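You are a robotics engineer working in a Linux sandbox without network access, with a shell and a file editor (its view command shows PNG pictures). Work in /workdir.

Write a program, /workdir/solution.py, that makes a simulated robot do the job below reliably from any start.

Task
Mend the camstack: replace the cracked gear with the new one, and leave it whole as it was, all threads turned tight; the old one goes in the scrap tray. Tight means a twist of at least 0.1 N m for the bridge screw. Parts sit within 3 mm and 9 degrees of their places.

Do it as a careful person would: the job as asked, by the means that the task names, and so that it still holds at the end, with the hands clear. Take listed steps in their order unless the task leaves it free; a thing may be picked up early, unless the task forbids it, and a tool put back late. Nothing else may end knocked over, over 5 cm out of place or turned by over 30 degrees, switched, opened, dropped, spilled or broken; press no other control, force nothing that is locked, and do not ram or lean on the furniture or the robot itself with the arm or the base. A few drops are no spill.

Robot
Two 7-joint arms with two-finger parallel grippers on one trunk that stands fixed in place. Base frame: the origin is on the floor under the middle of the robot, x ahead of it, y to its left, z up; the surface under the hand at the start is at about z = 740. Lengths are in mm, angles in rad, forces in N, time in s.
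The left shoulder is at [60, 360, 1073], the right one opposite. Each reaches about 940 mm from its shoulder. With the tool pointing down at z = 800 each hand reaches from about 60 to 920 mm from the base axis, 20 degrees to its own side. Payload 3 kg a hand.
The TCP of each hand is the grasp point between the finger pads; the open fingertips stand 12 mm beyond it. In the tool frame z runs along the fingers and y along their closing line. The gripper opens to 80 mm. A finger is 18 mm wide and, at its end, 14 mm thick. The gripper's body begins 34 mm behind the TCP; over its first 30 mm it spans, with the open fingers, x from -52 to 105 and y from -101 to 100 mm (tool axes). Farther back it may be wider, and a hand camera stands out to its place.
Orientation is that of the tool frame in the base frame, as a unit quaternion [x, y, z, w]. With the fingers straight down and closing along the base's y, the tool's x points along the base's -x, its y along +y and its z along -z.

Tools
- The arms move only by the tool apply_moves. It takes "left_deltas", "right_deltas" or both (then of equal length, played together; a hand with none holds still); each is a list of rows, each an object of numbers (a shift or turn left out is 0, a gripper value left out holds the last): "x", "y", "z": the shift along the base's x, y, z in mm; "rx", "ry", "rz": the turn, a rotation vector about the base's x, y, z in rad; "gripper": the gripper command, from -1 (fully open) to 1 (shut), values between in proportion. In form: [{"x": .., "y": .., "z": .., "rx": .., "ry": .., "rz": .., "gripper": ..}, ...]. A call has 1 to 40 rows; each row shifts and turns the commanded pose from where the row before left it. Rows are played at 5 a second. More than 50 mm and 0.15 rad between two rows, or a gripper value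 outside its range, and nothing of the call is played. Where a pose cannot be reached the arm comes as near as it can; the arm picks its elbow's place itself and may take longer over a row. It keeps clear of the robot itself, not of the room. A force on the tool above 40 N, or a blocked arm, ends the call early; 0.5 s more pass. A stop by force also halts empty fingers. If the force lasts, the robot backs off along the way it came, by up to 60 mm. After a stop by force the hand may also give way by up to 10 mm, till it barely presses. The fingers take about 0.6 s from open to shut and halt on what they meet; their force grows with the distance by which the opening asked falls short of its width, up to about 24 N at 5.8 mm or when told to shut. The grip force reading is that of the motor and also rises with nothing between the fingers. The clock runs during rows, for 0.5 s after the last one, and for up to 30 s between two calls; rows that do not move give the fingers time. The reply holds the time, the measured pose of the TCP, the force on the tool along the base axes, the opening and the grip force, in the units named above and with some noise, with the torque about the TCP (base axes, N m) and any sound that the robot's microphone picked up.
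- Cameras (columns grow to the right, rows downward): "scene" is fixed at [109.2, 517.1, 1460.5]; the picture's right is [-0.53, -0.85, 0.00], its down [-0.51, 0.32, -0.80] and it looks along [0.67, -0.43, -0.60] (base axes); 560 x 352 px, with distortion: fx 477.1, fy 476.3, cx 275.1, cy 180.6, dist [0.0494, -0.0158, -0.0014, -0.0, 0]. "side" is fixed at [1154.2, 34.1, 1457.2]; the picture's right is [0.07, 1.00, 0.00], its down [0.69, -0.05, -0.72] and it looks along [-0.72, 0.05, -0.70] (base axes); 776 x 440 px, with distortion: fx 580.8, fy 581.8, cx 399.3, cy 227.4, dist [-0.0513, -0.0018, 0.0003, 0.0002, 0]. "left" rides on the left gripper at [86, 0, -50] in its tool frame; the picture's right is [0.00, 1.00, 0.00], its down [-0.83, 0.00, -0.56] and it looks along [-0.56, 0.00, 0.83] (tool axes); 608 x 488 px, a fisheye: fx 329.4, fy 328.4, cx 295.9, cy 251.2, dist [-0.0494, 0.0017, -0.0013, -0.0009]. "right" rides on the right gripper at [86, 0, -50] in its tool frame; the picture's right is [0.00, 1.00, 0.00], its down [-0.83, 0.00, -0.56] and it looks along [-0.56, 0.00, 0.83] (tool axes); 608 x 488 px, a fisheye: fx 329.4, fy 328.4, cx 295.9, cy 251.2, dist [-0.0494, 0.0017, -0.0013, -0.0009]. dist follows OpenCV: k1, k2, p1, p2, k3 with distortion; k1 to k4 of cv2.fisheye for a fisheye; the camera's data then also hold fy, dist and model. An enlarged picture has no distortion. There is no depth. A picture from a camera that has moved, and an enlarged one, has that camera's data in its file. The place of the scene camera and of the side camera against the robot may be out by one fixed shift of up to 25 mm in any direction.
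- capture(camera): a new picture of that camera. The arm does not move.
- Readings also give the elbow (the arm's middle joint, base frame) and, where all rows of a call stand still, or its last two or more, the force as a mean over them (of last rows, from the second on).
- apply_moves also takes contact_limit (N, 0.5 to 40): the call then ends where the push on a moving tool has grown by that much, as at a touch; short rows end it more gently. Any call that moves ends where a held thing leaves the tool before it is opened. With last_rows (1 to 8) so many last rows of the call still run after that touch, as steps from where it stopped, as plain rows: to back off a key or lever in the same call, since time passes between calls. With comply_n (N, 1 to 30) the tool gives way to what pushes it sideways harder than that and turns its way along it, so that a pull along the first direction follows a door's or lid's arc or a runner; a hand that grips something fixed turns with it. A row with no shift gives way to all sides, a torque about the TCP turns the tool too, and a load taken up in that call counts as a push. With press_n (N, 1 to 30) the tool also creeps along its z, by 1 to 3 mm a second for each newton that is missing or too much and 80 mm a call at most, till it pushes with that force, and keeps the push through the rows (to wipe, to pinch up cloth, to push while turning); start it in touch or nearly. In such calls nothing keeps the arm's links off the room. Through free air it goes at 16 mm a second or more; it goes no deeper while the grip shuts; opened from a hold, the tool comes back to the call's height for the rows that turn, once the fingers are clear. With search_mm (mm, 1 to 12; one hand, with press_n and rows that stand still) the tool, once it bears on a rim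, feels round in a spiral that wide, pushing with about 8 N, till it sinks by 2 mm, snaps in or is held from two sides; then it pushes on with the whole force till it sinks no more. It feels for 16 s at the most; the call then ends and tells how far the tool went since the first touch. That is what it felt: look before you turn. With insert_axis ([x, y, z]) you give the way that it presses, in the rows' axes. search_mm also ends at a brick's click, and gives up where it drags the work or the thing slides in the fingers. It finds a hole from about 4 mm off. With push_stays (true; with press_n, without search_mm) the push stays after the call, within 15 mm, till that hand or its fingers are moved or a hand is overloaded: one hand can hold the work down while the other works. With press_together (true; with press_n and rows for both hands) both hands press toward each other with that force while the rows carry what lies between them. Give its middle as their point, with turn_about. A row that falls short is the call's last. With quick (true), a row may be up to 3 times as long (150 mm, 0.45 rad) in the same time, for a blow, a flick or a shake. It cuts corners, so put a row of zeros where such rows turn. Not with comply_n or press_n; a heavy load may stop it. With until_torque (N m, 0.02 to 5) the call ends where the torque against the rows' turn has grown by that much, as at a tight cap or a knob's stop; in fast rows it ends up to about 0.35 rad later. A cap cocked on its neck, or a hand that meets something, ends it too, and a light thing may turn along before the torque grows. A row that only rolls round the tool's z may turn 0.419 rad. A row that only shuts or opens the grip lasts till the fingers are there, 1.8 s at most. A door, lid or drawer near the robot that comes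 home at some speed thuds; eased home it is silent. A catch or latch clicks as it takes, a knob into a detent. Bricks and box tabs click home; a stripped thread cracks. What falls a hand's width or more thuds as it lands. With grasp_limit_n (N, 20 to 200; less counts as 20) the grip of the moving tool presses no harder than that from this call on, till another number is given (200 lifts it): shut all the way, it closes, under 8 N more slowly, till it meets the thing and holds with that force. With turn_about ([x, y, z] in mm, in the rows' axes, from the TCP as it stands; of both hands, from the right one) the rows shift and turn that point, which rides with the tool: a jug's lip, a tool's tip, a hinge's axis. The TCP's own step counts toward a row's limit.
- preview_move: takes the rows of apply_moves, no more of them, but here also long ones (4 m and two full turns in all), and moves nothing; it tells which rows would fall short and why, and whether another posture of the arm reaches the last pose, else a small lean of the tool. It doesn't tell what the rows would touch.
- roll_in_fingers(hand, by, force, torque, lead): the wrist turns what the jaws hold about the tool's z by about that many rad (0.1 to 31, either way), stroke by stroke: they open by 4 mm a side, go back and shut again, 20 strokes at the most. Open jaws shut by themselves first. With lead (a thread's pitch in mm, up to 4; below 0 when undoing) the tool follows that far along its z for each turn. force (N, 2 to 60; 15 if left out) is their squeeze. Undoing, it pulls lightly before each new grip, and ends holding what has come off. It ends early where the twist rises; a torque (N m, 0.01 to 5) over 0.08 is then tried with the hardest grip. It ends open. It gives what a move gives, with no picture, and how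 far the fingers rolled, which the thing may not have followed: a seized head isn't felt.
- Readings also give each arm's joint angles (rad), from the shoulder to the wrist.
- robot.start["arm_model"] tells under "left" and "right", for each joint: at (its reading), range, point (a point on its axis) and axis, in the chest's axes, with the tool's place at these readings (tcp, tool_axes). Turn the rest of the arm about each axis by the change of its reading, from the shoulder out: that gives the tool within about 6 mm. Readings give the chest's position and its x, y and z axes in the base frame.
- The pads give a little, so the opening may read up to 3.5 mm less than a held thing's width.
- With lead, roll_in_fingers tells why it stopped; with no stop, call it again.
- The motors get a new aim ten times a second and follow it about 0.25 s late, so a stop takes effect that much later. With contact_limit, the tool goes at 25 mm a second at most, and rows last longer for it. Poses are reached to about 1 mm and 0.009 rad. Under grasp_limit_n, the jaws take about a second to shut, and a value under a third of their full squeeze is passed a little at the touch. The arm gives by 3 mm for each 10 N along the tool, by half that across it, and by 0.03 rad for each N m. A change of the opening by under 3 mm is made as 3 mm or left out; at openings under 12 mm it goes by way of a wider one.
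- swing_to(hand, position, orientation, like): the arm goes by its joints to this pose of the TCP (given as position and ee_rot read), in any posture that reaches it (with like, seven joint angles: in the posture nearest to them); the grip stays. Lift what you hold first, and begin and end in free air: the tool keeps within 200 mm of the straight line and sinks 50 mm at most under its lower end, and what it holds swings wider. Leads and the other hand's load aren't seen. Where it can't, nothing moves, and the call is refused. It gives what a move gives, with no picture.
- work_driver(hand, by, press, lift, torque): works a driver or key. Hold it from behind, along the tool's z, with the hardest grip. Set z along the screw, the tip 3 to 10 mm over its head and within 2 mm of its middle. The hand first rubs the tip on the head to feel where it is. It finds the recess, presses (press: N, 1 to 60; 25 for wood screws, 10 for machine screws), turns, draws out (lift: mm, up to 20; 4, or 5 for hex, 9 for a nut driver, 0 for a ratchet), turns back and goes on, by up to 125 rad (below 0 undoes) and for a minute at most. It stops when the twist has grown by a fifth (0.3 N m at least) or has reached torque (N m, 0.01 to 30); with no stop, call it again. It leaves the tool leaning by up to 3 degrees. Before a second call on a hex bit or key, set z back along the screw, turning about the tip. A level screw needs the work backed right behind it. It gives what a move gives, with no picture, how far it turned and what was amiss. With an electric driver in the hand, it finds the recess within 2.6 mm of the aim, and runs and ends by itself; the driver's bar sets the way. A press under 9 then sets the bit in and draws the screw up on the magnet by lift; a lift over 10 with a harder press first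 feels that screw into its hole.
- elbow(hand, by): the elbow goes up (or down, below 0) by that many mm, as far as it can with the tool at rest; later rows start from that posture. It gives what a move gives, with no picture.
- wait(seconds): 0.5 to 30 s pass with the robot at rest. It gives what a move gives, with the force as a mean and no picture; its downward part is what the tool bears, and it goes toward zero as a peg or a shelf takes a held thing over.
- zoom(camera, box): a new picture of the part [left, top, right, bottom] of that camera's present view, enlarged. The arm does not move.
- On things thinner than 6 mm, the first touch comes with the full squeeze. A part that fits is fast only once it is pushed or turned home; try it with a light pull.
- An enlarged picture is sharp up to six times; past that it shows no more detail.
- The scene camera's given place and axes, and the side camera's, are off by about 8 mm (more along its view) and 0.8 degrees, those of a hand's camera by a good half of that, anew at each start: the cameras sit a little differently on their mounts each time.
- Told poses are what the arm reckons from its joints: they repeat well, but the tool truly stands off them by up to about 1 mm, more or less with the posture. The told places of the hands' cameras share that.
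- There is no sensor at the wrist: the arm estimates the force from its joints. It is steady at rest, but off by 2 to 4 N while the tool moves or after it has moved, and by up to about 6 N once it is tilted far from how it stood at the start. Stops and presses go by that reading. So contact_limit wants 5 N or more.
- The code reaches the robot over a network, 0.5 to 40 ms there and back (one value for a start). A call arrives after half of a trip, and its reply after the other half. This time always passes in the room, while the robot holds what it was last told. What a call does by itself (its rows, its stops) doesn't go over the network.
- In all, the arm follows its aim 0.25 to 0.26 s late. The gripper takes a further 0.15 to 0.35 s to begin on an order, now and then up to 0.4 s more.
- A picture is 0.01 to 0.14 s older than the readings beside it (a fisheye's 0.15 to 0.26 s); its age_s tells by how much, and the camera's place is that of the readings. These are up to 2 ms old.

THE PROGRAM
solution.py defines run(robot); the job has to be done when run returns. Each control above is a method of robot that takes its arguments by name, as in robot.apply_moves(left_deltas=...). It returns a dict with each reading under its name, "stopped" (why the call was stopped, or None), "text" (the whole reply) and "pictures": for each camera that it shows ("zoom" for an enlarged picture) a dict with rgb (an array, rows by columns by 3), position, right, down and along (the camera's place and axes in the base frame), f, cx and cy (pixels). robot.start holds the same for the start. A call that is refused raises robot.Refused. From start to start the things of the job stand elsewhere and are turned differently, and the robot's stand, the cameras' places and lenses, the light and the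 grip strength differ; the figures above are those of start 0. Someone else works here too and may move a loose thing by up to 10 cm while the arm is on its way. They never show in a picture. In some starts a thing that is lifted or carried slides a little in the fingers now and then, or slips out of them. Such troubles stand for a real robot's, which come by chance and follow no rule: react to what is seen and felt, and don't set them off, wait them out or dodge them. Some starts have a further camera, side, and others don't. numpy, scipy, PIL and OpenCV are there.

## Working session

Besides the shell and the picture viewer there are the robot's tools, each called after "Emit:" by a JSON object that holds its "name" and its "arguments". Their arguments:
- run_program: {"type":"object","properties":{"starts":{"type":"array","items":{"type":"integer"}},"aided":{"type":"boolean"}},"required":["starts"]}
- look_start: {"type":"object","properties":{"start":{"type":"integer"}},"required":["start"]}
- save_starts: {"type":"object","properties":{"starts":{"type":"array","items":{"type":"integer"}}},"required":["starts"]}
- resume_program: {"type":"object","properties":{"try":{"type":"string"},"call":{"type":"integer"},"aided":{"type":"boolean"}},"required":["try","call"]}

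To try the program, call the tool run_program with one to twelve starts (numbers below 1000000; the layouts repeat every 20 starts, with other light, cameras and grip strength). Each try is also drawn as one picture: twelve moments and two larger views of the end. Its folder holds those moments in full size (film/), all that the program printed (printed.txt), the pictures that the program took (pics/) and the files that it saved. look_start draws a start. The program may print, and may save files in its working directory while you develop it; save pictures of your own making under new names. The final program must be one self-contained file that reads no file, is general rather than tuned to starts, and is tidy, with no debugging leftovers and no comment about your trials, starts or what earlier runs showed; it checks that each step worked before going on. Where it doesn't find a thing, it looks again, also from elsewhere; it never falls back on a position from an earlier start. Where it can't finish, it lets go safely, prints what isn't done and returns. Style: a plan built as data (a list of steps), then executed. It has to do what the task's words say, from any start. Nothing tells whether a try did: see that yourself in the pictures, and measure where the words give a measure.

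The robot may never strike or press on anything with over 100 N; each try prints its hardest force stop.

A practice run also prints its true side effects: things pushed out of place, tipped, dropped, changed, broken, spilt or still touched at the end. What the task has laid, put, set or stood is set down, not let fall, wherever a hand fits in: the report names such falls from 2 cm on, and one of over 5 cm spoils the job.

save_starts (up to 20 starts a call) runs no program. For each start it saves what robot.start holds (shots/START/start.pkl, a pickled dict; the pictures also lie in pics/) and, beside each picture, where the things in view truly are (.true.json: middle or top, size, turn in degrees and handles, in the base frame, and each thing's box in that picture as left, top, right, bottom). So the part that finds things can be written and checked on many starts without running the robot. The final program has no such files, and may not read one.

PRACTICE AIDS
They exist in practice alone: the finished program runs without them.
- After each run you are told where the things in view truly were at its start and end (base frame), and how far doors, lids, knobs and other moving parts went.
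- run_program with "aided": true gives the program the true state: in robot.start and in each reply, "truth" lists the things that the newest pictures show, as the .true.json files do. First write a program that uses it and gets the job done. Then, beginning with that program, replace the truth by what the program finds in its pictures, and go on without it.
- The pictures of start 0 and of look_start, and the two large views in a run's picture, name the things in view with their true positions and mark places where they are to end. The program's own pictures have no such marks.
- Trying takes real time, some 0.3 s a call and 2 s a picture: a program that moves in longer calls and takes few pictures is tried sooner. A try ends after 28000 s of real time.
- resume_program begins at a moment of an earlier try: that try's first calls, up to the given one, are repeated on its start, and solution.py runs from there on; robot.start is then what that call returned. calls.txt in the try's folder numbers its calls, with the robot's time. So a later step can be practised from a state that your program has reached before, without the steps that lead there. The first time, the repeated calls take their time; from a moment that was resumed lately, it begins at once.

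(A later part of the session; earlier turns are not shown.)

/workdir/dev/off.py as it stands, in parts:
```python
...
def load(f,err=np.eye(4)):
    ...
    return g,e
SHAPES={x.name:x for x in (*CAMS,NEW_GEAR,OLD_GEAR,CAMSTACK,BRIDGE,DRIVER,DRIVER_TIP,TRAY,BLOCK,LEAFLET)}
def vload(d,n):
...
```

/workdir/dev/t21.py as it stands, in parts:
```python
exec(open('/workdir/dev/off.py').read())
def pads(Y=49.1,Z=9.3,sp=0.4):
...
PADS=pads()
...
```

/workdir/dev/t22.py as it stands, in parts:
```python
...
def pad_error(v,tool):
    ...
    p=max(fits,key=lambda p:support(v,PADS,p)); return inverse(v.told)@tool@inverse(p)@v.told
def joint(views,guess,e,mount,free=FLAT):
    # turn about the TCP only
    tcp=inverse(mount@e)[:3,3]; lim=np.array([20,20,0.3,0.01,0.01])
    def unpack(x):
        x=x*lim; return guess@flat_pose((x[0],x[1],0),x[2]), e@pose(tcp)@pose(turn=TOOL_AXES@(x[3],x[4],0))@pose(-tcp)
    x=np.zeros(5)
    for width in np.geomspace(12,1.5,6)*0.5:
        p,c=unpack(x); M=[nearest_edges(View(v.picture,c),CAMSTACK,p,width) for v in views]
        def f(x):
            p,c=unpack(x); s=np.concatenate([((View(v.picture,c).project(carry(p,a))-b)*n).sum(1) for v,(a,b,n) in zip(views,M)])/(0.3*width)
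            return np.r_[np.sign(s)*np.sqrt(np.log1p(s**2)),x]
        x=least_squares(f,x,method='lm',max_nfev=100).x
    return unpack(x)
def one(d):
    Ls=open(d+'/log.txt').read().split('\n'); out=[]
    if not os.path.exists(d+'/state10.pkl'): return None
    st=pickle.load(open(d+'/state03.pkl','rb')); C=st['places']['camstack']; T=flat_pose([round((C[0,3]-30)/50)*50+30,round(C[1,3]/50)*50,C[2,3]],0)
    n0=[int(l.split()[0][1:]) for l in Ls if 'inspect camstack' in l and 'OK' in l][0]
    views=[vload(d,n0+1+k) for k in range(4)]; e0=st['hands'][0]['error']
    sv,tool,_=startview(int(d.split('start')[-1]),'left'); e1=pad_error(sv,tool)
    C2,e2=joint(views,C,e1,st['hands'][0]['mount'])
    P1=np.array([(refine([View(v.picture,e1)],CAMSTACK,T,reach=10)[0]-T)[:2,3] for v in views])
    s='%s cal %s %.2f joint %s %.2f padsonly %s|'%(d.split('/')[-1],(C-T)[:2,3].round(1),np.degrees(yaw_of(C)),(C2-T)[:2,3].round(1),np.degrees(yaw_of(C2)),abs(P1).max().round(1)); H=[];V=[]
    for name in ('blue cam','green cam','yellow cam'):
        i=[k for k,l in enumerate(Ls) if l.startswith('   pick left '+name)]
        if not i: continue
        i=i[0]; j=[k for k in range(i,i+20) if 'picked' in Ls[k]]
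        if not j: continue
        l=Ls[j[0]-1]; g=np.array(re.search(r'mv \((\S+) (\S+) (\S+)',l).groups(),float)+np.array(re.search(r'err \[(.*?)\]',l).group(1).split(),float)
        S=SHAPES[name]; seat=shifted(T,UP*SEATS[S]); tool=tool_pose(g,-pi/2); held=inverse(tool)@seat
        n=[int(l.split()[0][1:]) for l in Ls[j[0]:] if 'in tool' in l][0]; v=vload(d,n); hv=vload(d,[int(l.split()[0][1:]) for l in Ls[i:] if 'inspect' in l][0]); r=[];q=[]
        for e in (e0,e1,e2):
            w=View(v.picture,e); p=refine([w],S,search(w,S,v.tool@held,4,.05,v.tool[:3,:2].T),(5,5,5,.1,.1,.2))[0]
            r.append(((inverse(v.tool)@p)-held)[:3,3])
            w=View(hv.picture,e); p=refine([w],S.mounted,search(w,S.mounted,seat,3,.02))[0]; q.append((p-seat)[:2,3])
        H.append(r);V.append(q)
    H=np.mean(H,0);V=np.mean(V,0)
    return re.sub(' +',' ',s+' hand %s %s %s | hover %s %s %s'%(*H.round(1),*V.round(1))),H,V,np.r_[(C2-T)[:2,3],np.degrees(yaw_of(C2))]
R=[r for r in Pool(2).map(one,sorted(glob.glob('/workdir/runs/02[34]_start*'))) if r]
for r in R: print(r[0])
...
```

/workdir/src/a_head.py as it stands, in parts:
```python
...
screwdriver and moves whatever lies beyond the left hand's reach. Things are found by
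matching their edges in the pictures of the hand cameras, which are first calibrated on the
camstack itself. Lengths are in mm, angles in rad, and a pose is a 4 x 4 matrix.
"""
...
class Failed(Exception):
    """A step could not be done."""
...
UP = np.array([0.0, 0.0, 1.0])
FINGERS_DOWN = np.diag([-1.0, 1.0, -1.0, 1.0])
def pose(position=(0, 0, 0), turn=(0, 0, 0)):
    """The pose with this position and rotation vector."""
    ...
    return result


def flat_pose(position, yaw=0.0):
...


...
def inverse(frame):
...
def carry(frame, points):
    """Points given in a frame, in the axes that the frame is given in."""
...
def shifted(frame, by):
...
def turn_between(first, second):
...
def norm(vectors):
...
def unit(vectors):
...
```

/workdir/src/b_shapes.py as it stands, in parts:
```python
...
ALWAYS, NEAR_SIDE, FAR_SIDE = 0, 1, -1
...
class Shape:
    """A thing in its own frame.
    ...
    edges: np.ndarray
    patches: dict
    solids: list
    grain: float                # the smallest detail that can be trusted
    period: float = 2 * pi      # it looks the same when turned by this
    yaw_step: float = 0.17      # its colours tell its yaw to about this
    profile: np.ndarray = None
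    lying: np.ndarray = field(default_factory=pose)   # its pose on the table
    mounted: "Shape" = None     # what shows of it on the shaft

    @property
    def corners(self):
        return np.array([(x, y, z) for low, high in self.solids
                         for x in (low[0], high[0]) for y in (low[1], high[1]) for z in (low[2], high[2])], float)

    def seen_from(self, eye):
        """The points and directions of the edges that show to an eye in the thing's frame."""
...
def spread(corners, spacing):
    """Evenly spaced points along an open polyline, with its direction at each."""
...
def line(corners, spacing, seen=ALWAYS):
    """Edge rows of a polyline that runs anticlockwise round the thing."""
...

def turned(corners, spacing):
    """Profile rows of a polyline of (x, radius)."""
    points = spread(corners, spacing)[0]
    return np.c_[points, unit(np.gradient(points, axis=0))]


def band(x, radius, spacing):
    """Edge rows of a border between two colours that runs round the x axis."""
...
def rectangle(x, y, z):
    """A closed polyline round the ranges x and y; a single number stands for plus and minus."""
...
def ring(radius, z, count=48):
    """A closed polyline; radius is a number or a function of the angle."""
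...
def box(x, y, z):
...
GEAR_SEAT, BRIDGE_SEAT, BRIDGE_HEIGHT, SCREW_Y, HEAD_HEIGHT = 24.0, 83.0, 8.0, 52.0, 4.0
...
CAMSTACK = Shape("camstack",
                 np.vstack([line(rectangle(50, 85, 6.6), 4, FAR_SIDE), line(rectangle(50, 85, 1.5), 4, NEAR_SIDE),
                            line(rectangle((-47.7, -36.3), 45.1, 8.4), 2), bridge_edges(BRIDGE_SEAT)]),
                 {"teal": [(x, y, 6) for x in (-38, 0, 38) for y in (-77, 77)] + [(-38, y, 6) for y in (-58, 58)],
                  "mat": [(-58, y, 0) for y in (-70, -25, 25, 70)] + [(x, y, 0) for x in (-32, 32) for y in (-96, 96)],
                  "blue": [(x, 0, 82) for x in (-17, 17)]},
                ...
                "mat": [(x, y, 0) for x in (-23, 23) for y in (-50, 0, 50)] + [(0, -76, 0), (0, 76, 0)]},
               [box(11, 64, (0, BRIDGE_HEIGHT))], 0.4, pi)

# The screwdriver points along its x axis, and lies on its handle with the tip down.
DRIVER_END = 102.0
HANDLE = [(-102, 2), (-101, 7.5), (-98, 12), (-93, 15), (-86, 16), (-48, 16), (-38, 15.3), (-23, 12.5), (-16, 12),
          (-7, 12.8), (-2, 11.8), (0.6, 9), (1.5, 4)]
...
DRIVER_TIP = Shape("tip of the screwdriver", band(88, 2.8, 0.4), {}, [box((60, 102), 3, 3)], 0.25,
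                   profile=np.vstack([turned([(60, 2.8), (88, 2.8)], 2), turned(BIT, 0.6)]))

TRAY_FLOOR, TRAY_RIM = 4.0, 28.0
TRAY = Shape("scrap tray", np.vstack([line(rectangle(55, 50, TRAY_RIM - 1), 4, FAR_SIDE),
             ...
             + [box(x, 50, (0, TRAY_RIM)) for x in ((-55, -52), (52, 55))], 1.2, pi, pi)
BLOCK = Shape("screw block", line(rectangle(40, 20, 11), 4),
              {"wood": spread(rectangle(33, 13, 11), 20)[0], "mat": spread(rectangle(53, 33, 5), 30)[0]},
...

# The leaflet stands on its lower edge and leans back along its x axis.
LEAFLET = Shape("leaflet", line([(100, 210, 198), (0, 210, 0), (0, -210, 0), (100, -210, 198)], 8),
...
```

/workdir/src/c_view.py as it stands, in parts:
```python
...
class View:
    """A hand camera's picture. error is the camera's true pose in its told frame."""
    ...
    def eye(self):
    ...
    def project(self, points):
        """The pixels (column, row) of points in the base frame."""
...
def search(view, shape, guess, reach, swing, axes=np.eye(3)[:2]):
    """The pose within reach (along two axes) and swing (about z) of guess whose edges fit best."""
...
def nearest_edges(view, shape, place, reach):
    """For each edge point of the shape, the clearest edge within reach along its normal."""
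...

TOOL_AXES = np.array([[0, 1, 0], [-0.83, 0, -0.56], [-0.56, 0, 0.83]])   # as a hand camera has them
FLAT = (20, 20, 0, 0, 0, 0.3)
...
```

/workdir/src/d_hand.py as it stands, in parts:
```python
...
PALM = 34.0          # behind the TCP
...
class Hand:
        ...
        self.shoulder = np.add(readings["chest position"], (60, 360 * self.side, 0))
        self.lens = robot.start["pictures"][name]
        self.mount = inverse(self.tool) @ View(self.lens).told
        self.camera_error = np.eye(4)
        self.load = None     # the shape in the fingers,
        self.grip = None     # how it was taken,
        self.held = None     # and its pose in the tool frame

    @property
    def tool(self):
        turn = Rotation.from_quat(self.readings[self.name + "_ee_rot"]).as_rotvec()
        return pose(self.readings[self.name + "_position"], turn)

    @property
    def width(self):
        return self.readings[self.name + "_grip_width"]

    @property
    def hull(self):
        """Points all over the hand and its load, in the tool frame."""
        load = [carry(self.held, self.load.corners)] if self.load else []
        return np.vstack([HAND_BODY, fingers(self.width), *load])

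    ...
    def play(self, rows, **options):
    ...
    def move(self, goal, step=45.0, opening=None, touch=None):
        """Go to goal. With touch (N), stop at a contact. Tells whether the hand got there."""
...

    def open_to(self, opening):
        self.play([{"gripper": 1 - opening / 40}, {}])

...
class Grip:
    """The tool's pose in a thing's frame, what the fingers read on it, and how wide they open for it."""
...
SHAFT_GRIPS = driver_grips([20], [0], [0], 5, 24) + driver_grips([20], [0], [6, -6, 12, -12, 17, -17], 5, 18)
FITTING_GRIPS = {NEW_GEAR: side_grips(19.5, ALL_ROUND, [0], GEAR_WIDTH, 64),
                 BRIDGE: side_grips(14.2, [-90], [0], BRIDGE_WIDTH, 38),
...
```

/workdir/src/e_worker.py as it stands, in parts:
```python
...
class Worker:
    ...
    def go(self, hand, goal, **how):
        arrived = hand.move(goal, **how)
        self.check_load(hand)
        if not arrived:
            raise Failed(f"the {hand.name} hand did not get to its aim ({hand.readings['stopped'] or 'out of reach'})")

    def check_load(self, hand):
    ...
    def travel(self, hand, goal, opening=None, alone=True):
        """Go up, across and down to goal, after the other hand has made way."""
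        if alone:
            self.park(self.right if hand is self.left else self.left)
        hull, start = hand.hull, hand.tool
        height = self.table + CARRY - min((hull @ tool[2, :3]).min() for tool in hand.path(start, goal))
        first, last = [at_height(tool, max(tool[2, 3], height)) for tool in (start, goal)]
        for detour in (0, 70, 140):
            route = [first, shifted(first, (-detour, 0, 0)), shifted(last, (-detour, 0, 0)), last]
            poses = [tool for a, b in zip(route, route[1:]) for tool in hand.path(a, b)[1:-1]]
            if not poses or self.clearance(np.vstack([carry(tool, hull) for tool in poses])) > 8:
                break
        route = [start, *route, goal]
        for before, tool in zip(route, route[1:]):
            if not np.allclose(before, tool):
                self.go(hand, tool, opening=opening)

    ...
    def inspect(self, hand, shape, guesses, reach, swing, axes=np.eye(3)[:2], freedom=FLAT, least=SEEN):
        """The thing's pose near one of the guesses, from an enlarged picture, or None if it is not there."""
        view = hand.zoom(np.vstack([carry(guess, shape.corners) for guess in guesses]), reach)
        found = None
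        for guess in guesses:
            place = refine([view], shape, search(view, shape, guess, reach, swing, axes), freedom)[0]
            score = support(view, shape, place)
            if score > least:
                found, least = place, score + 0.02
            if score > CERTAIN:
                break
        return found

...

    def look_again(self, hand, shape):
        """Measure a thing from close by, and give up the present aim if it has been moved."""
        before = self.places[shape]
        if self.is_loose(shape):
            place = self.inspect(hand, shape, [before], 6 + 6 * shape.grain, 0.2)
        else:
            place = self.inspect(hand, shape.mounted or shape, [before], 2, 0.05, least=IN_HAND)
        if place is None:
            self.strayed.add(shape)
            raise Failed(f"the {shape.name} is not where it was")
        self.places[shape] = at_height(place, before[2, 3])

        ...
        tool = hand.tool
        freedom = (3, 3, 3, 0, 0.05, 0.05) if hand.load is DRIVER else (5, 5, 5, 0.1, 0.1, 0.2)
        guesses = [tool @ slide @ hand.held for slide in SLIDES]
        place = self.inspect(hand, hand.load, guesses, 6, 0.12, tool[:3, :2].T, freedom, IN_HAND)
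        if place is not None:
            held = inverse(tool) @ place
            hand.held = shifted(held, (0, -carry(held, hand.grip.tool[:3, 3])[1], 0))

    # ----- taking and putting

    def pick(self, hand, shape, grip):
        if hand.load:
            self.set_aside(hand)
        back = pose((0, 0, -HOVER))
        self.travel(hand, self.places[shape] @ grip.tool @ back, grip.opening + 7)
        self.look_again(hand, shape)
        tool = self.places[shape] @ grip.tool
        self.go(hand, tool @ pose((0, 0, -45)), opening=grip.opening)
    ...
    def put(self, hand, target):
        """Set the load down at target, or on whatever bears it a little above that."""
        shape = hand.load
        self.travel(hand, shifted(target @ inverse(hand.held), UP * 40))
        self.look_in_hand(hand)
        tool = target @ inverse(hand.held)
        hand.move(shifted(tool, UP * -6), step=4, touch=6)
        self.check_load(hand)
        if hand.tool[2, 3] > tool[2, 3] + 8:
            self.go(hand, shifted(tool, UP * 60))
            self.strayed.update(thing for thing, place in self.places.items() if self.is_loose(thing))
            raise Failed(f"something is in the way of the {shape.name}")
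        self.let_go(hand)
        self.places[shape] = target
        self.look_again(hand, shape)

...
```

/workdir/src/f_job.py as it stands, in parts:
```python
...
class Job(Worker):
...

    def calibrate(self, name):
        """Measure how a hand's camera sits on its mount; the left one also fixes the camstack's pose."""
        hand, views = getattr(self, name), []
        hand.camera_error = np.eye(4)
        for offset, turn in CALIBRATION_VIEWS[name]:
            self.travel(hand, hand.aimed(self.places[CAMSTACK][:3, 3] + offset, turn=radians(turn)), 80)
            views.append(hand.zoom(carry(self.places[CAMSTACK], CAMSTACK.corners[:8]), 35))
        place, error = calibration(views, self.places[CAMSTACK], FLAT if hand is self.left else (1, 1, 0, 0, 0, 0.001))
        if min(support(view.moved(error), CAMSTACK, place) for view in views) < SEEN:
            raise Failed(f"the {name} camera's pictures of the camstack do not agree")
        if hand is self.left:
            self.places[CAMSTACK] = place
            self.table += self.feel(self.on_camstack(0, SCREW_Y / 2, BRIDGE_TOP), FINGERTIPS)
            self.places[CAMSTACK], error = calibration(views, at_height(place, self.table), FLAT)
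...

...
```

```bash
cd /workdir; sed -i 's/    mounted: "Shape" = None     # what shows of it on the shaft/    mounted: object = None      # the shape that shows of it on the shaft/' src/b_shapes.py; sed -i "1s/.*/exec(open('\/workdir\/dev\/t21.py').read().split('if __name__')[0])/" dev/t22.py; time OMP_NUM_THREADS=1 python3 dev/t22.py
```

```text
023_start12 cal [-1.7 -1.1] -0.83 joint [-0.2 -0.5] 0.64 padsonly 2.8| hand [ 0.1 -2.1 1.7] [-1.3 0.1 0.1] [-1.2 -0. 0.1] | hover [-0.9 -1.5] [ 1.1 -1.9] [ 0.2 -1.4]
023_start2 cal [-1. 0.4] -0.84 joint [-0. -0.2] 1.77 padsonly 3.1| hand [-1. 0.1 2.5] [-1. 0.2 -1.2] [-1. 0.1 -1.2] | hover [-0.4 -0.5] [ 0.2 -1.9] [-0.3 -2.1]
023_start3 cal [ 0.2 -0.2] -0.16 joint [ 0.2 -0.3] -0.22 padsonly 1.4| hand [-0.6 1.5 -0.2] [-1. 1.6 -0.5] [-1. 1.6 -0.5] | hover [ 0.5 -1.1] [ 0.5 -2. ] [ 0.6 -1.6]
023_start4 cal [-0.5 -0.4] 0.06 joint [1. 0.6] 3.06 padsonly 2.9| hand [-0.6 0.3 -0.4] [-0.4 -0.4 -1.7] [-0.5 -0.4 -1.7] | hover [-0. -0.7] [-0.1 -1.3] [-0.5 -1.5]
024_start0 cal [-0.1 -0.4] 0.27 joint [-0.1 -0.2] 0.29 padsonly 1.7| hand [-1.1 -0.4 -0.6] [-1.3 0.2 0.3] [-1.2 0. 0.3] | hover [-0.2 -1.2] [ 0.8 -1.3] [ 0.1 -1. ]
024_start1 cal [1.6 1. ] 0.19 joint [3.4 2.5] 2.07 padsonly 4.3| hand [ 0.6 3.1 -0.8] [ 1.1 2.5 -1.4] [ 1. 2.5 -1.4] | hover [1.6 0.5] [1.6 1.7] [2.1 0.5]
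024_start10 cal [0.6 0.9] 0.28 joint [0.1 0.5] -0.22 padsonly 1.7| hand [ 0.6 1.1 -0.3] [0.1 0.4 0. ] [0. 0.4 0. ] | hover [0.6 0.6] [-0.2 0.8] [0.2 0.4]
024_start11 cal [-1. -0.4] -0.07 joint [-0.2 0.2] 0.67 padsonly 2.0| hand [-1.4 -1.7 0.4] [-1.7 -1.3 0.1] [-1.6 -1.5 0.1] | hover [-1. -0.5] [ 0.1 -1. ] [-0.7 -0.6]
024_start12 cal [-0.2 -0.8] 0.05 joint [ 0.1 -0.4] 0.50 padsonly 2.1| hand [-1.4 -0.2 -0.4] [-1.4 0.9 0.2] [-1.3 0.7 0.2] | hover [-0.1 -1. ] [ 1.2 -1.2] [ 0.3 -0.6]
024_start13 cal [-1. -0.9] -0.12 joint [-0.5 -0.4] 0.72 padsonly 1.2| hand [ 0. -1.2 -0.4] [-0.8 -0.8 0.1] [-0.7 -0.9 0.1] | hover [-0.7 -0.4] [-0.2 -1. ] [-0.6 -0.5]
024_start15 cal [ 0.2 -0.3] -0.14 joint [ 0.3 -0.1] 0.18 padsonly 1.4| hand [-0.4 2.1 -0.2] [ 0.5 1.6 -0.3] [ 0.4 1.6 -0.3] | hover [ 0.6 -0.4] [0.4 0.3] [0.3 0. ]
024_start16 cal [0.8 1.9] 0.54 joint [0.7 2.5] 0.76 padsonly 2.8| hand [ 0.9 2.2 -1.4] [ 0.3 0.4 -0.1] [ 0.3 0.3 -0.1] | hover [0.9 0.6] [0.3 0.5] [-0.5 0.9]
024_start2 cal [0.1 0. ] -0.11 joint [1.9 0.5] 1.58 padsonly 2.8| hand [-0.9 0.9 -0.1] [-1.3 0.5 -1.1] [-1.2 0.5 -1.2] | hover [ 0.5 -0.7] [ 0.4 -1.6] [ 0.4 -1.1]
024_start3 cal [ 0.2 -1.3] 0.39 joint [ 0. -1.5] -0.11 padsonly 2.0| hand [-1.6 -0.1 0.1] [-0.9 0.5 -0.4] [-1. 0.4 -0.4] | hover [-0. -1.3] [ 0.5 -1.1] [ 0.2 -1.4]
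024_start5 cal [-1.2 0.1] 0.15 joint [-1.3 0.4] -0.01 padsonly 1.5| hand [ 0.7 -2.8 -0.8] [ 0. -1.8 -0.3] [ 0.1 -1.9 -0.3] | hover [-1.7 0.7] [-0.8 0.4] [-1.1 0.5]
024_start8 cal [0.3 0.3] 0.20 joint [0.2 0.5] 0.25 padsonly 1.6| hand [ 0.7 1.2 -0.3] [0.9 0.8 0.4] [0.9 0.8 0.4] | hover [0.8 0.7] [0.8 1.1] [0.6 1.1]
[[-0.33, 0.24, -0.08], [-0.51, 0.33, -0.37], [-0.49, 0.28, -0.37]] [[0.83, 1.58, 0.93], [0.85, 1.05, 0.63], [0.8, 1.08, 0.63]]
[[0.03, -0.39], [0.42, -0.6], [0.09, -0.52]] [[0.81, 0.75], [0.59, 1.16], [0.72, 0.96]]
[0.35, 0.26, 0.75] [1.03, 0.99, 0.9]
real	0m28.226s
user	0m52.576s
sys	0m2.670s
```

```bash
cd /workdir; python3 - <<'EOF'
s=open('dev/t22.py').read()
a=s.index('def joint'); b=s.index('def one')
s=s[:a]+'''def joint(views,guess,e,mount,sv,tool,W=3):
    tcp=inverse(mount@e)[:3,3]; lim=np.array([20,20,0.3,3,3,3,0.01,0.01,0.01]); ep=pad_error(sv,tool)
    def unpack(x):
        x=x*lim; return guess@flat_pose((x[0],x[1],0),x[2]), e@pose(tcp)@pose(x[3:6],x[6:])@pose(-tcp)
    x=np.zeros(9); a0,b0,n0=nearest_edges(View(sv.picture,ep),PADS,tool,0.5)
    for width in np.geomspace(6,1.5,4)*0.5:
        p,c=unpack(x); M=[nearest_edges(View(v.picture,c),CAMSTACK,p,width) for v in views]
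        def f(x):
            p,c=unpack(x); s=np.concatenate([((View(v.picture,c).project(carry(p,a))-b)*n).sum(1) for v,(a,b,n) in zip(views,M)])/(0.3*width)
            t=((View(sv.picture,c).project(carry(tool,a0))-b0)*n0).sum(1)/(0.3*width)
            return np.r_[np.sign(s)*np.sqrt(np.log1p(s**2)),W*np.sign(t)*np.sqrt(np.log1p(t**2)),x]
        x=least_squares(f,x,method='lm',max_nfev=200).x
    return unpack(x)
'''+s[b:]
s=s.replace("joint(views,C,e1,st['hands'][0]['mount'])","joint(views,C,e0,st['hands'][0]['mount'],sv,tool)").replace("held=inverse(tool)@seat","held=inverse(tool)@seat; held[1,3]=0").replace("02[34]_start","024_start")
s=s.replace("return re.sub(' +',' ',s+","s+=' rot %s'%np.degrees(turn_between(np.eye(4),e2)).round(1)\n    return re.sub(' +',' ',s+")
open('dev/t22.py','w').write(s)
EOF
time OMP_NUM_THREADS=1 python3 dev/t22.py
```

```text
024_start0 cal [-0.1 -0.4] 0.27 joint [-0.5 -0.6] -0.28 padsonly 1.7| rot [ 0.2 -0.7 0.2] hand [-1.1 0.1 -0.6] [-1.3 0.7 0.3] [-1.3 0.7 0.3] | hover [-0.2 -1.2] [ 0.8 -1.3] [ 0.1 -1.1]
024_start1 cal [1.6 1. ] 0.19 joint [1.4 0.9] 0.04 padsonly 4.3| rot [-0.9 -0.5 -0.1] hand [ 0.6 1.3 -0.8] [ 1.1 0.7 -1.4] [ 0.9 1.4 -0.6] | hover [1.6 0.5] [1.6 1.7] [1.7 0.8]
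024_start10 cal [0.6 0.9] 0.28 joint [0. 0.5] -0.27 padsonly 1.7| rot [-0.3 -0.1 0.5] hand [ 0.6 0.3 -0.3] [ 0.1 -0.4 0. ] [ 0.1 -0.3 -0.1] | hover [0.6 0.6] [-0.2 0.8] [0.2 0.4]
024_start11 cal [-1. -0.4] -0.07 joint [-0.5 -0.1] 0.31 padsonly 2.0| rot [ 0.2 -0.2 -0.7] hand [-1.4 -0.6 0.4] [-1.7 -0.2 0.1] [-1.6 -0.2 0.2] | hover [-1. -0.5] [ 0.1 -1. ] [-0.7 -0.6]
024_start12 cal [-0.2 -0.8] 0.05 joint [-0. -0.7] -0.00 padsonly 2.1| rot [ 0.3 -0.5 -0.3] hand [-1.4 -0.2 -0.4] [-1.4 0.9 0.2] [-1.4 0.9 0.2] | hover [-0.1 -1. ] [ 1.2 -1.2] [ 0.4 -0.7]
024_start13 cal [-1. -0.9] -0.12 joint [-1.1 -0.7] -0.30 padsonly 1.2| rot [ 0.2 -0.4 -0. ] hand [ 0. -0.5 -0.4] [-0.8 -0.2 0.1] [-0.7 0. 0.2] | hover [-0.7 -0.4] [-0.2 -1. ] [-0.5 -0.6]
024_start15 cal [ 0.2 -0.3] -0.14 joint [ 0.2 -0.2] 0.01 padsonly 1.4| rot [-0.2 -0.1 -0.1] hand [-0.4 1.3 -0.2] [ 0.5 0.8 -0.3] [ 0.4 0.9 -0.4] | hover [ 0.6 -0.4] [0.4 0.3] [ 0.3 -0. ]
024_start16 cal [0.8 1.9] 0.54 joint [-0.4 0.7] -0.58 padsonly 2.8| rot [ 0.2 -1. 0.5] hand [ 0.9 1.3 -1.4] [ 0.3 -0.4 -0.1] [ 0.3 0.1 -0.2] | hover [0.9 0.6] [0.3 0.5] [-0.1 0.7]
024_start2 cal [0.1 0. ] -0.11 joint [0.5 0. ] 0.20 padsonly 2.8| rot [ 0.2 0.1 -0.3] hand [-0.9 0.4 -0.1] [-1.3 0.1 -1.1] [-1.1 0.5 -0.5] | hover [ 0.5 -0.7] [ 0.4 -1.6] [ 0.6 -0.9]
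024_start3 cal [ 0.2 -1.3] 0.39 joint [ 0.2 -1.4] 0.02 padsonly 2.0| rot [-0.1 -0.3 0.3] hand [-1.6 -0. 0.1] [-0.9 0.5 -0.4] [-1. 0.4 -0.2] | hover [-0. -1.3] [ 0.5 -1.1] [ 0.2 -1.3]
024_start5 cal [-1.2 0.1] 0.15 joint [-1.3 0.4] -0.04 padsonly 1.5| rot [ 0. -0.3 0.1] hand [ 0.7 -1.6 -0.8] [ 0. -0.6 -0.3] [ 0.1 -0.6 -0.3] | hover [-1.7 0.7] [-0.8 0.4] [-1.1 0.4]
024_start8 cal [0.3 0.3] 0.20 joint [-0.2 0.2] -0.16 padsonly 1.6| rot [-0.1 -0.4 0.2] hand [ 0.7 0.4 -0.3] [0.9 0.1 0.4] [0.9 0.2 0.2] | hover [0.8 0.7] [0.8 1.1] [0.6 1. ]
[[-0.27, 0.18, -0.41], [-0.36, 0.15, -0.21], [-0.36, 0.32, -0.1]] [[0.92, 0.83, 0.45], [0.92, 0.51, 0.52], [0.88, 0.57, 0.3]]
[[0.11, -0.2], [0.43, -0.21], [0.16, -0.17]] [[0.87, 0.75], [0.62, 1.08], [0.68, 0.77]]
[-0.15, -0.07, -0.09] [0.69, 0.64, 0.23]
real	0m25.173s
user	0m46.829s
sys	0m2.302s
```

```bash
cd /workdir
grep -B3 -A2 -h "SHORT" runs/024_start{8,10,12,13,15,1,2,3}/log.txt | cut -c1-170 | head -50
```

```text
      #166 r mv (560.3 -20.0 950.0 y-159.6 l90.8) err [-0.4 -0.2  0.2] 0.3 w 30.1 F [4.2, 1.2, 3.1] 
      #169 l mv (555.1 -21.3 1101.7 y-159.7 l0.8) err [-0.1  0.   0.9] 0.0 w 53.8 F [0.7, 1.1, 0.6] 
      #170 l mv (480.0 400.0 1060.0 y-39.5 l0.0) err [ 0.2 -0.5 -1.2] 0.1 w 53.8 F [0.5, 0.6, -0.4] 
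      #171 r mv (480.0 -400.0 1060.0 y39.6 l0.0) err [ 63.5 306.2 -88.2] 139.5 w 5.4 F [3.9, 0.8, 0.0] SHORT
!! FAILED unscrew the right screw : the right hand did not get to its aim (out of reach) t 668.3
      #172 r mv (480.0 -400.0 1060.0 y39.6 l0.0) err [ 1.7 -0.3  0.2] 0.3 w 5.2 F [1.3, 0.8, -1.6] 
--
      #96 r mv (559.9 -19.9 950.0 y-160.4 l89.8) err [ 0.6 -0.4 -0.3] 0.2 w 30.1 F [-1.7, -2.7, 1.2] 
      #99 l mv (559.5 -21.3 1098.2 y-160.5 l1.0) err [0.  0.5 0.3] 0.1 w 54.1 F [-0.8, -0.4, -0.4] 
      #100 l mv (480.0 400.0 1060.0 y-39.5 l0.0) err [-0.6  0.2 -0.1] 0.1 w 54.1 F [-3.5, 0.5, -1.4] 
      #101 r mv (480.0 -400.0 1060.0 y39.6 l0.0) err [ 63.4 301.1 -86.7] 137.3 w 5.5 F [0.8, -1.1, -0.9] SHORT
!! FAILED unscrew the left screw : the right hand did not get to its aim (out of reach) t 266.2
      #102 r mv (480.0 -400.0 1060.0 y39.6 l0.0) err [1.1 1.6 0.6] 0.4 w 5.5 F [0.8, 0.5, 0.4] 
--
      #94 r mv (560.4 -20.0 950.0 y-159.8 l90.9) err [-0.2  0.4 -0.8] 0.1 w 29.7 F [1.2, -0.9, 1.3] 
      #97 l mv (562.0 -19.7 1100.4 y-160.0 l0.6) err [-0.5  0.  -0.4] 0.3 w 53.9 F [1.3, -0.3, 0.0] 
      #98 l mv (480.0 400.0 1060.0 y-39.6 l0.0) err [-0.2 -0.4  0.2] 0.4 w 53.9 F [1.7, -0.6, 0.7] 
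      #99 r mv (480.0 -400.0 1060.0 y39.5 l0.0) err [ 63.9 301.7 -87.3] 138.2 w 4.9 F [0.7, 0.6, 0.2] SHORT
!! FAILED unscrew the left screw : the right hand did not get to its aim (out of reach) t 316.4
      #100 r mv (480.0 -400.0 1060.0 y39.5 l0.0) err [-1.4  0.1  0.5] 0.4 w 4.9 F [0.2, -0.3, -0.7] 
--
      #109 r mv (560.1 -20.1 950.0 y-159.5 l90.3) err [ 0.9  0.2 -0.1] 0.3 w 30.0 F [-1.2, 2.9, -1.0] 
      #112 l mv (563.3 -19.8 1101.1 y-160.1 l1.3) err [-0.1  0.4  0.5] 0.0 w 54.0 F [-0.1, 0.5, -0.3] 
      #113 l mv (480.0 400.0 1060.0 y-39.6 l0.0) err [-0.8  0.1 -0.6] 0.3 w 54.0 F [0.2, -2.1, 0.6] 
      #114 r mv (480.0 -400.0 1060.0 y39.5 l0.0) err [ 64.7 306.1 -88.1] 140.2 w 5.5 F [1.6, 1.5, -4.0] SHORT
!! FAILED unscrew the left screw : the right hand did not get to its aim (out of reach) t 344.4
      #115 r mv (480.0 -400.0 1060.0 y39.5 l0.0) err [-0.2 -0.4  0.2] 0.3 w 5.5 F [1.1, 1.6, -1.8] 
```

```bash
cd /workdir; ls runs/024_start10 | grep -v pkl; sed -n 170,173p runs/024_start10/calls.txt | cut -c1-400; grep -h "SHORT" runs/02[34]_start*/log.txt | awk '{print $2,$4,$5,$6,$7}' | sort | uniq -c | sort -rn | head
```

```text
calls.txt
film
film.png
log.txt
pics
printed.txt
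solution.py
170 610.5 s apply_moves
171 612.3 s apply_moves
172 613.4 s apply_moves
173 613.4 s capture
     36 l (480.0 400.0 1060.0 y-39.6
     12 l (480.0 400.0 1060.0 y-39.5
      5 l (680.3 153.9 867.8 y-63.4
      5 l (679.6 151.6 867.4 y-63.6
      5 l (679.1 151.6 867.3 y-63.6
      5 l (678.6 152.1 867.3 y-63.6
      4 r (480.0 -400.0 1060.0 y39.6
      3 r (480.0 -400.0 1060.0 y39.5
      1 l (680.3 153.9 868.0 y-63.4
      1 l (679.6 151.6 867.5 y-63.6
```

```bash
cd /workdir; cp -r src /tmp/src_024; cp -r src dev/src_024; python3 - <<'EOF'
import re
def sub(f,a,b,n=1):
    s=open(f).read(); assert s.count(a)>=1,(f,a); open(f,'w').write(s.replace(a,b) if n==0 else s.replace(a,b,n))
def between(f,a,b,new):
    s=open(f).read(); i=s.index(a); j=s.index(b,i) if b else len(s); open(f,'w').write(s[:i]+new+s[j:])

sub('src/a_head.py','''matching their edges in the pictures of the hand cameras, which are first calibrated on the
camstack itself. Lengths''','''matching their edges in the pictures of the hand cameras, which are first calibrated on the
finger pads and the camstack. Lengths''')

f='src/b_shapes.py'
sub(f,'''    mounted: object = None      # the shape that shows of it on the shaft
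''','''    mounted: object = None      # the shape that shows of it on the shaft
    tip: tuple = (0, 0, 0)      # the point of it that is aimed when it is held from behind,
    tip_shape: object = None    # and what then shows there, about that point in the tool's axes
''')
between(f,'# The screwdriver points along','TRAY_FLOOR, TRAY_RIM','''

def both_sides(corners, spacing):
    """Edge rows of a polyline and of its mirror image in y."""
    return np.vstack([line(np.multiply(corners, (1, side, 1)), spacing) for side in (1, -1)])


# The fronts of the wide open finger pads, in the tool frame.
PADS = Shape("finger pads", np.vstack([both_sides([(9, 41.5, 9.3), (9, 52, 9.3)], 0.3),
                                       both_sides([(9, 49.1, 8.3), (9, 49.1, -7.7)], 0.3),
                                       both_sides([(9, 43, -8.7), (9, 48, -8.7)], 0.6)]),
             {}, [box((-9, 9), y, 9) for y in ((-52, -41), (41, 52))], 0.3)

# The screwdriver points along its x axis, and lies on its handle with the tip down.
DRIVER_END = 102.0
HANDLE = [(-102, 2), (-101, 7.5), (-98, 12), (-93, 15), (-86, 16), (-48, 16), (-38, 15.3), (-23, 12.5), (-16, 12),
          (-7, 12.8), (-2, 11.8), (0.6, 9), (1.5, 4)]
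BIT = Shape("bit", np.vstack([both_sides([(0, 2.9, -10), (0, 2.9, -4.2), (0, 2.5, -3), (0, 0.6, -0.3)], 0.3),
                              both_sides([(2.6, 0, -3), (0.7, 0.55, -0.4)], 0.3),
                              both_sides([(0, 2.9, -30), (0, 2.9, -16)], 2), line(ring(2.9, -16), 0.35, NEAR_SIDE)]),
            {}, [box(2, 2, (-30, -4))], 0.2)
DRIVER = Shape("screwdriver", np.vstack([band(-23.3, 12.5, 2), band(88, 2.8, 1.5)]),
               {"black": [(x, y, 8) for x in (-75, -55, -35) for y in (-5, 5)],
                "red": [(x, y, 6) for x in (-96, -15, -5) for y in (-5, 5)],
                "mat": [(x, y, -15) for x in (-75, -10, 30) for y in (-32, 32)]},
               [box((-102, 1.5), 17, 16), box((1.5, 102), 3, 3)], 1.0, yaw_step=0.12,
               profile=np.vstack([turned(HANDLE, 1.8), turned([(10, 2.8), (88, 2.8)], 8),
                                  turned([(88, 2.8), (97.5, 2.8), (100, 2), (102, 0.3)], 1.5)]),
               lying=pose((0, 0, 13.5), (0, 0.07, 0)), tip=(DRIVER_END, 0, 0), tip_shape=BIT)

# A screw stands on its tip, and of a standing one only the head shows.
SCREW_LENGTH, PITCH = 17.0, 1.0
HELD_SCREW = Shape("held screw", np.vstack([line(ring(4.5, -17), 0.5), line(ring(5.5, -12.4), 0.6, NEAR_SIDE),
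                                            both_sides([(0, 3, -9), (0, 3, -0.7)], 0.5),
                                            line(ring(3, -0.7), 0.3, NEAR_SIDE)]),
                   {}, [box(4.6, 4.6, (-17, -12.4)), box(2, 2, (-12.4, 0))], 0.2)
SCREWS = [Shape(name, np.vstack([line(ring(4.5, 17), 0.4), line(ring(5.5, 12.4), 0.6, NEAR_SIDE)]),
                {}, [box(4.6, 4.6, (0, SCREW_LENGTH))], 0.2, tip_shape=HELD_SCREW)
          for name in ("left screw", "right screw")]

''')
s=open(f).read().replace('''[box(11, 64, (0, BRIDGE_HEIGHT))], 0.4, pi)

\n\ndef both_sides''','''[box(11, 64, (0, BRIDGE_HEIGHT))], 0.4, pi)
\n\ndef both_sides''')
bs=s[s.index('def both_sides'):s.index('# The fronts of')]
s=s.replace('\n\n'+bs,'\n').replace('def turned(corners',bs+'def turned(corners'); open(f,'w').write(s)
between(f,'BLOCK = Shape(','# The leaflet stands','''BLOCK_HEIGHT, BLOCK_HOLE = 11.0, 20.0
BLOCK = Shape("screw block", np.vstack([line(rectangle(40, 20, BLOCK_HEIGHT), 2), line(rectangle(40, 20, 0), 2, NEAR_SIDE),
                                        *[line(ring(3.5, BLOCK_HEIGHT) + (x, 0, 0), 1.5) for x in (-BLOCK_HOLE, BLOCK_HOLE)]]),
              {"wood": spread(rectangle(33, 13, 11), 20)[0], "mat": spread(rectangle(53, 33, 5), 30)[0]},
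              [box(40, 20, (0, BLOCK_HEIGHT))], 0.5, pi)

''')

between('src/c_view.py','TOOL_AXES = ',None,'''def fit(sightings, limits, reach):
    """The numbers, each of about its limit at most, with which the shapes' edges fit the pictures'.

    sightings turns the numbers into a list of (view, shape, pose). reach is how far the edges may
    be off at first, in grains.
    """
    def misses(values):
        scaled = np.concatenate([((view.project(carry(place, points)) - targets) * normals).sum(axis=1) / shape.grain
                                 for (view, shape, place), (points, targets, normals)
                                 in zip(sightings(values * limits), matches)]) / (0.3 * width)
        return np.r_[np.sign(scaled) * np.sqrt(np.log1p(scaled ** 2)), values]

    values = np.zeros(len(limits))
    for width in np.geomspace(reach, 1.5, 3 + round(reach / 3)):
        matches = [nearest_edges(view, shape, place, width * shape.grain)
                   for view, shape, place in sightings(values * limits)]
        values = least_squares(misses, values, method="lm", max_nfev=200).x
    return values * limits


FLAT = (20, 20, 0, 0, 0, 0.3)


def step_pose(steps):
    return pose(steps[:3], steps[3:6])


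def refine(view, shape, guess, freedom=FLAT):
    """The pose whose edges fit best; freedom says how far each shift and turn of guess may be off."""
    return guess @ step_pose(fit(lambda steps: [(view, shape, guess @ step_pose(steps))], freedom, 4))


def calibration(views, mount, guess):
    """The camstack's pose and a change of the camera's, from pictures that show it and the finger pads."""
    def sightings(steps):
        moved = [view.moved(step_pose(steps[6:])) for view in views]
        return [(view, CAMSTACK, guess @ step_pose(steps)) for view in moved] \\
            + [(view, PADS, view.told @ inverse(mount)) for view in moved]

    steps = fit(sightings, (*FLAT, 3, 3, 3, 0.01, 0.01, 0.01), 8)
    return guess @ step_pose(steps), step_pose(steps[6:])
''')

f='src/d_hand.py'
sub(f,'''    @property
    def hull(self):''','''    @property
    def tip(self):
        """The tip of the load, in the tool frame."""
        return carry(self.held, self.load.tip)

    @property
    def hull(self):''')
sub(f,'''    def open_to(self, opening):''','''    def unwind(self):
        """Roll the wrist back to the middle of its range, the way it came."""
        turn = self.tool[:3, 2] * (self.readings[self.name + "_joint angles"][6] + self.side * pi / 4)
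        self.play([dict(zip(("rx", "ry", "rz"), map(float, turn / 10)))] * 10 + [{}])

    def open_to(self, opening):''')
sub(f,'''FITTING_GRIPS = {''','''WORKING_GRIP = Grip(pose((PALM - DRIVER_END, 0, 0), (0, pi / 2, 0)), 33, 54)
SCREW_GRIP = Grip(pose(UP * (SCREW_LENGTH + 6.5)) @ FINGERS_DOWN, 9.5, 20)
FITTING_GRIPS = {''')

f='src/e_worker.py'
sub(f,"refine([view], shape, search(view, shape, guess, reach, swing, axes), freedom)[0]","refine(view, shape, search(view, shape, guess, reach, swing, axes), freedom)")
sub(f,'''        arrived = hand.move(goal, **how)
''','''        arrived = hand.move(goal, **how) or not hand.readings["stopped"] and hand.move(goal, **how)
''')
sub(f,'''        hull, start = hand.hull, hand.tool
''','''        hull, start = hand.hull, hand.tool
        if norm((goal - start)[:2, 3]) < 10 and norm(turn_between(start, goal)) < 0.05:
            return self.go(hand, goal, opening=opening)
''')
sub(f,'''        hand.move(shifted(tool, UP * -6), step=4, touch=6)
        self.check_load(hand)
''','''        if hand.move(shifted(tool, UP * 10), step=5, touch=6):
            hand.move(shifted(tool, UP * -6), step=2, touch=6)
        self.check_load(hand)
''')
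sub(f,'''    def look_again(self, hand, shape):''','''    def calibrate(self, name):
        """Measure how a hand's camera sits on its mount, from where the finger pads show in its picture."""
        hand = getattr(self, name)
        tool, camera = hand.tool, hand.tool @ hand.mount
        guesses = [shifted(tool, depth * camera[:3, 2]) for depth in sorted(range(-15, 16, 3), key=abs)]
        place = self.inspect(hand, PADS, guesses, 15, 0, camera[:3, :2].T, (5, 5, 5, 0, 0, 0.02))
        if place is None:
            self.go(hand, shifted(tool, (0, 40 * hand.side, 0)), opening=80)
            raise Failed("the finger pads could not be made out")
        hand.camera_error = inverse(hand.mount) @ inverse(place) @ camera

    def look_again(self, hand, shape):''')
sub(f,'''    # ----- taking and putting
''','''    def look_at_tip(self, hand):
        """Measure where the tip of a load that is held from behind has got to, across the tool's axis."""
        tool, before = hand.tool, hand.tip
        guesses = [tool @ pose(turn=(0, tilt, 0)) @ pose(before) for tilt in (0, 0.08, -0.08, 0.16, -0.16)]
        place = self.inspect(hand, hand.load.tip_shape, guesses, 8, 0.35 if hand.load is DRIVER else 0,
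                             tool[:3, :2].T, (2, 2, 0, 0, 0.1, 0.3))
        if place is None:
            raise Failed(f"the tip of the {hand.load.name} could not be made out")
        tip = carry(inverse(tool), place[:3, 3])
        hand.held = pose(turn=np.cross(unit(before), unit(tip))) @ hand.held
        hand.held = shifted(hand.held, tip - hand.tip)

    # ----- taking and putting
''')
EOF
python3 - <<'EOF'
import re
s=open('/workdir/dev/off.py').read().replace('DRIVER,DRIVER_TIP,','DRIVER,BIT,PADS,HELD_SCREW,*SCREWS,'); open('/workdir/dev/off.py','w').write(s)
EOF
sed -n 85,100p src/b_shapes.py; grep -n "^# The fronts" -B6 src/b_shapes.py
```

```text
def line(corners, spacing, seen=ALWAYS):
    """Edge rows of a polyline that runs anticlockwise round the thing."""
    points, along = spread(corners, spacing)
    return np.c_[points, along, seen * np.cross(along, UP)]


def both_sides(corners, spacing):
    """Edge rows of a polyline and of its mirror image in y."""
    return np.vstack([line(np.multiply(corners, (1, side, 1)), spacing) for side in (1, -1)])


def turned(corners, spacing):
    """Profile rows of a polyline of (x, radius)."""
    points = spread(corners, spacing)[0]
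    return np.c_[points, unit(np.gradient(points, axis=0))]

168-                  box(25, 25, (0, BRIDGE_SEAT)), box(11, 64, (0, BRIDGE_TOP))], 0.5)
169-BRIDGE = Shape("bridge", bridge_edges(0),
170-               {"steel": [(x, y, 8) for x in (-6, 6) for y in (-59, -36, -15, 15, 36, 59)],
171-                "mat": [(x, y, 0) for x in (-23, 23) for y in (-50, 0, 50)] + [(0, -76, 0), (0, 76, 0)]},
172-               [box(11, 64, (0, BRIDGE_HEIGHT))], 0.4, pi)
173-
174:# The fronts of the wide open finger pads, in the tool frame.
```

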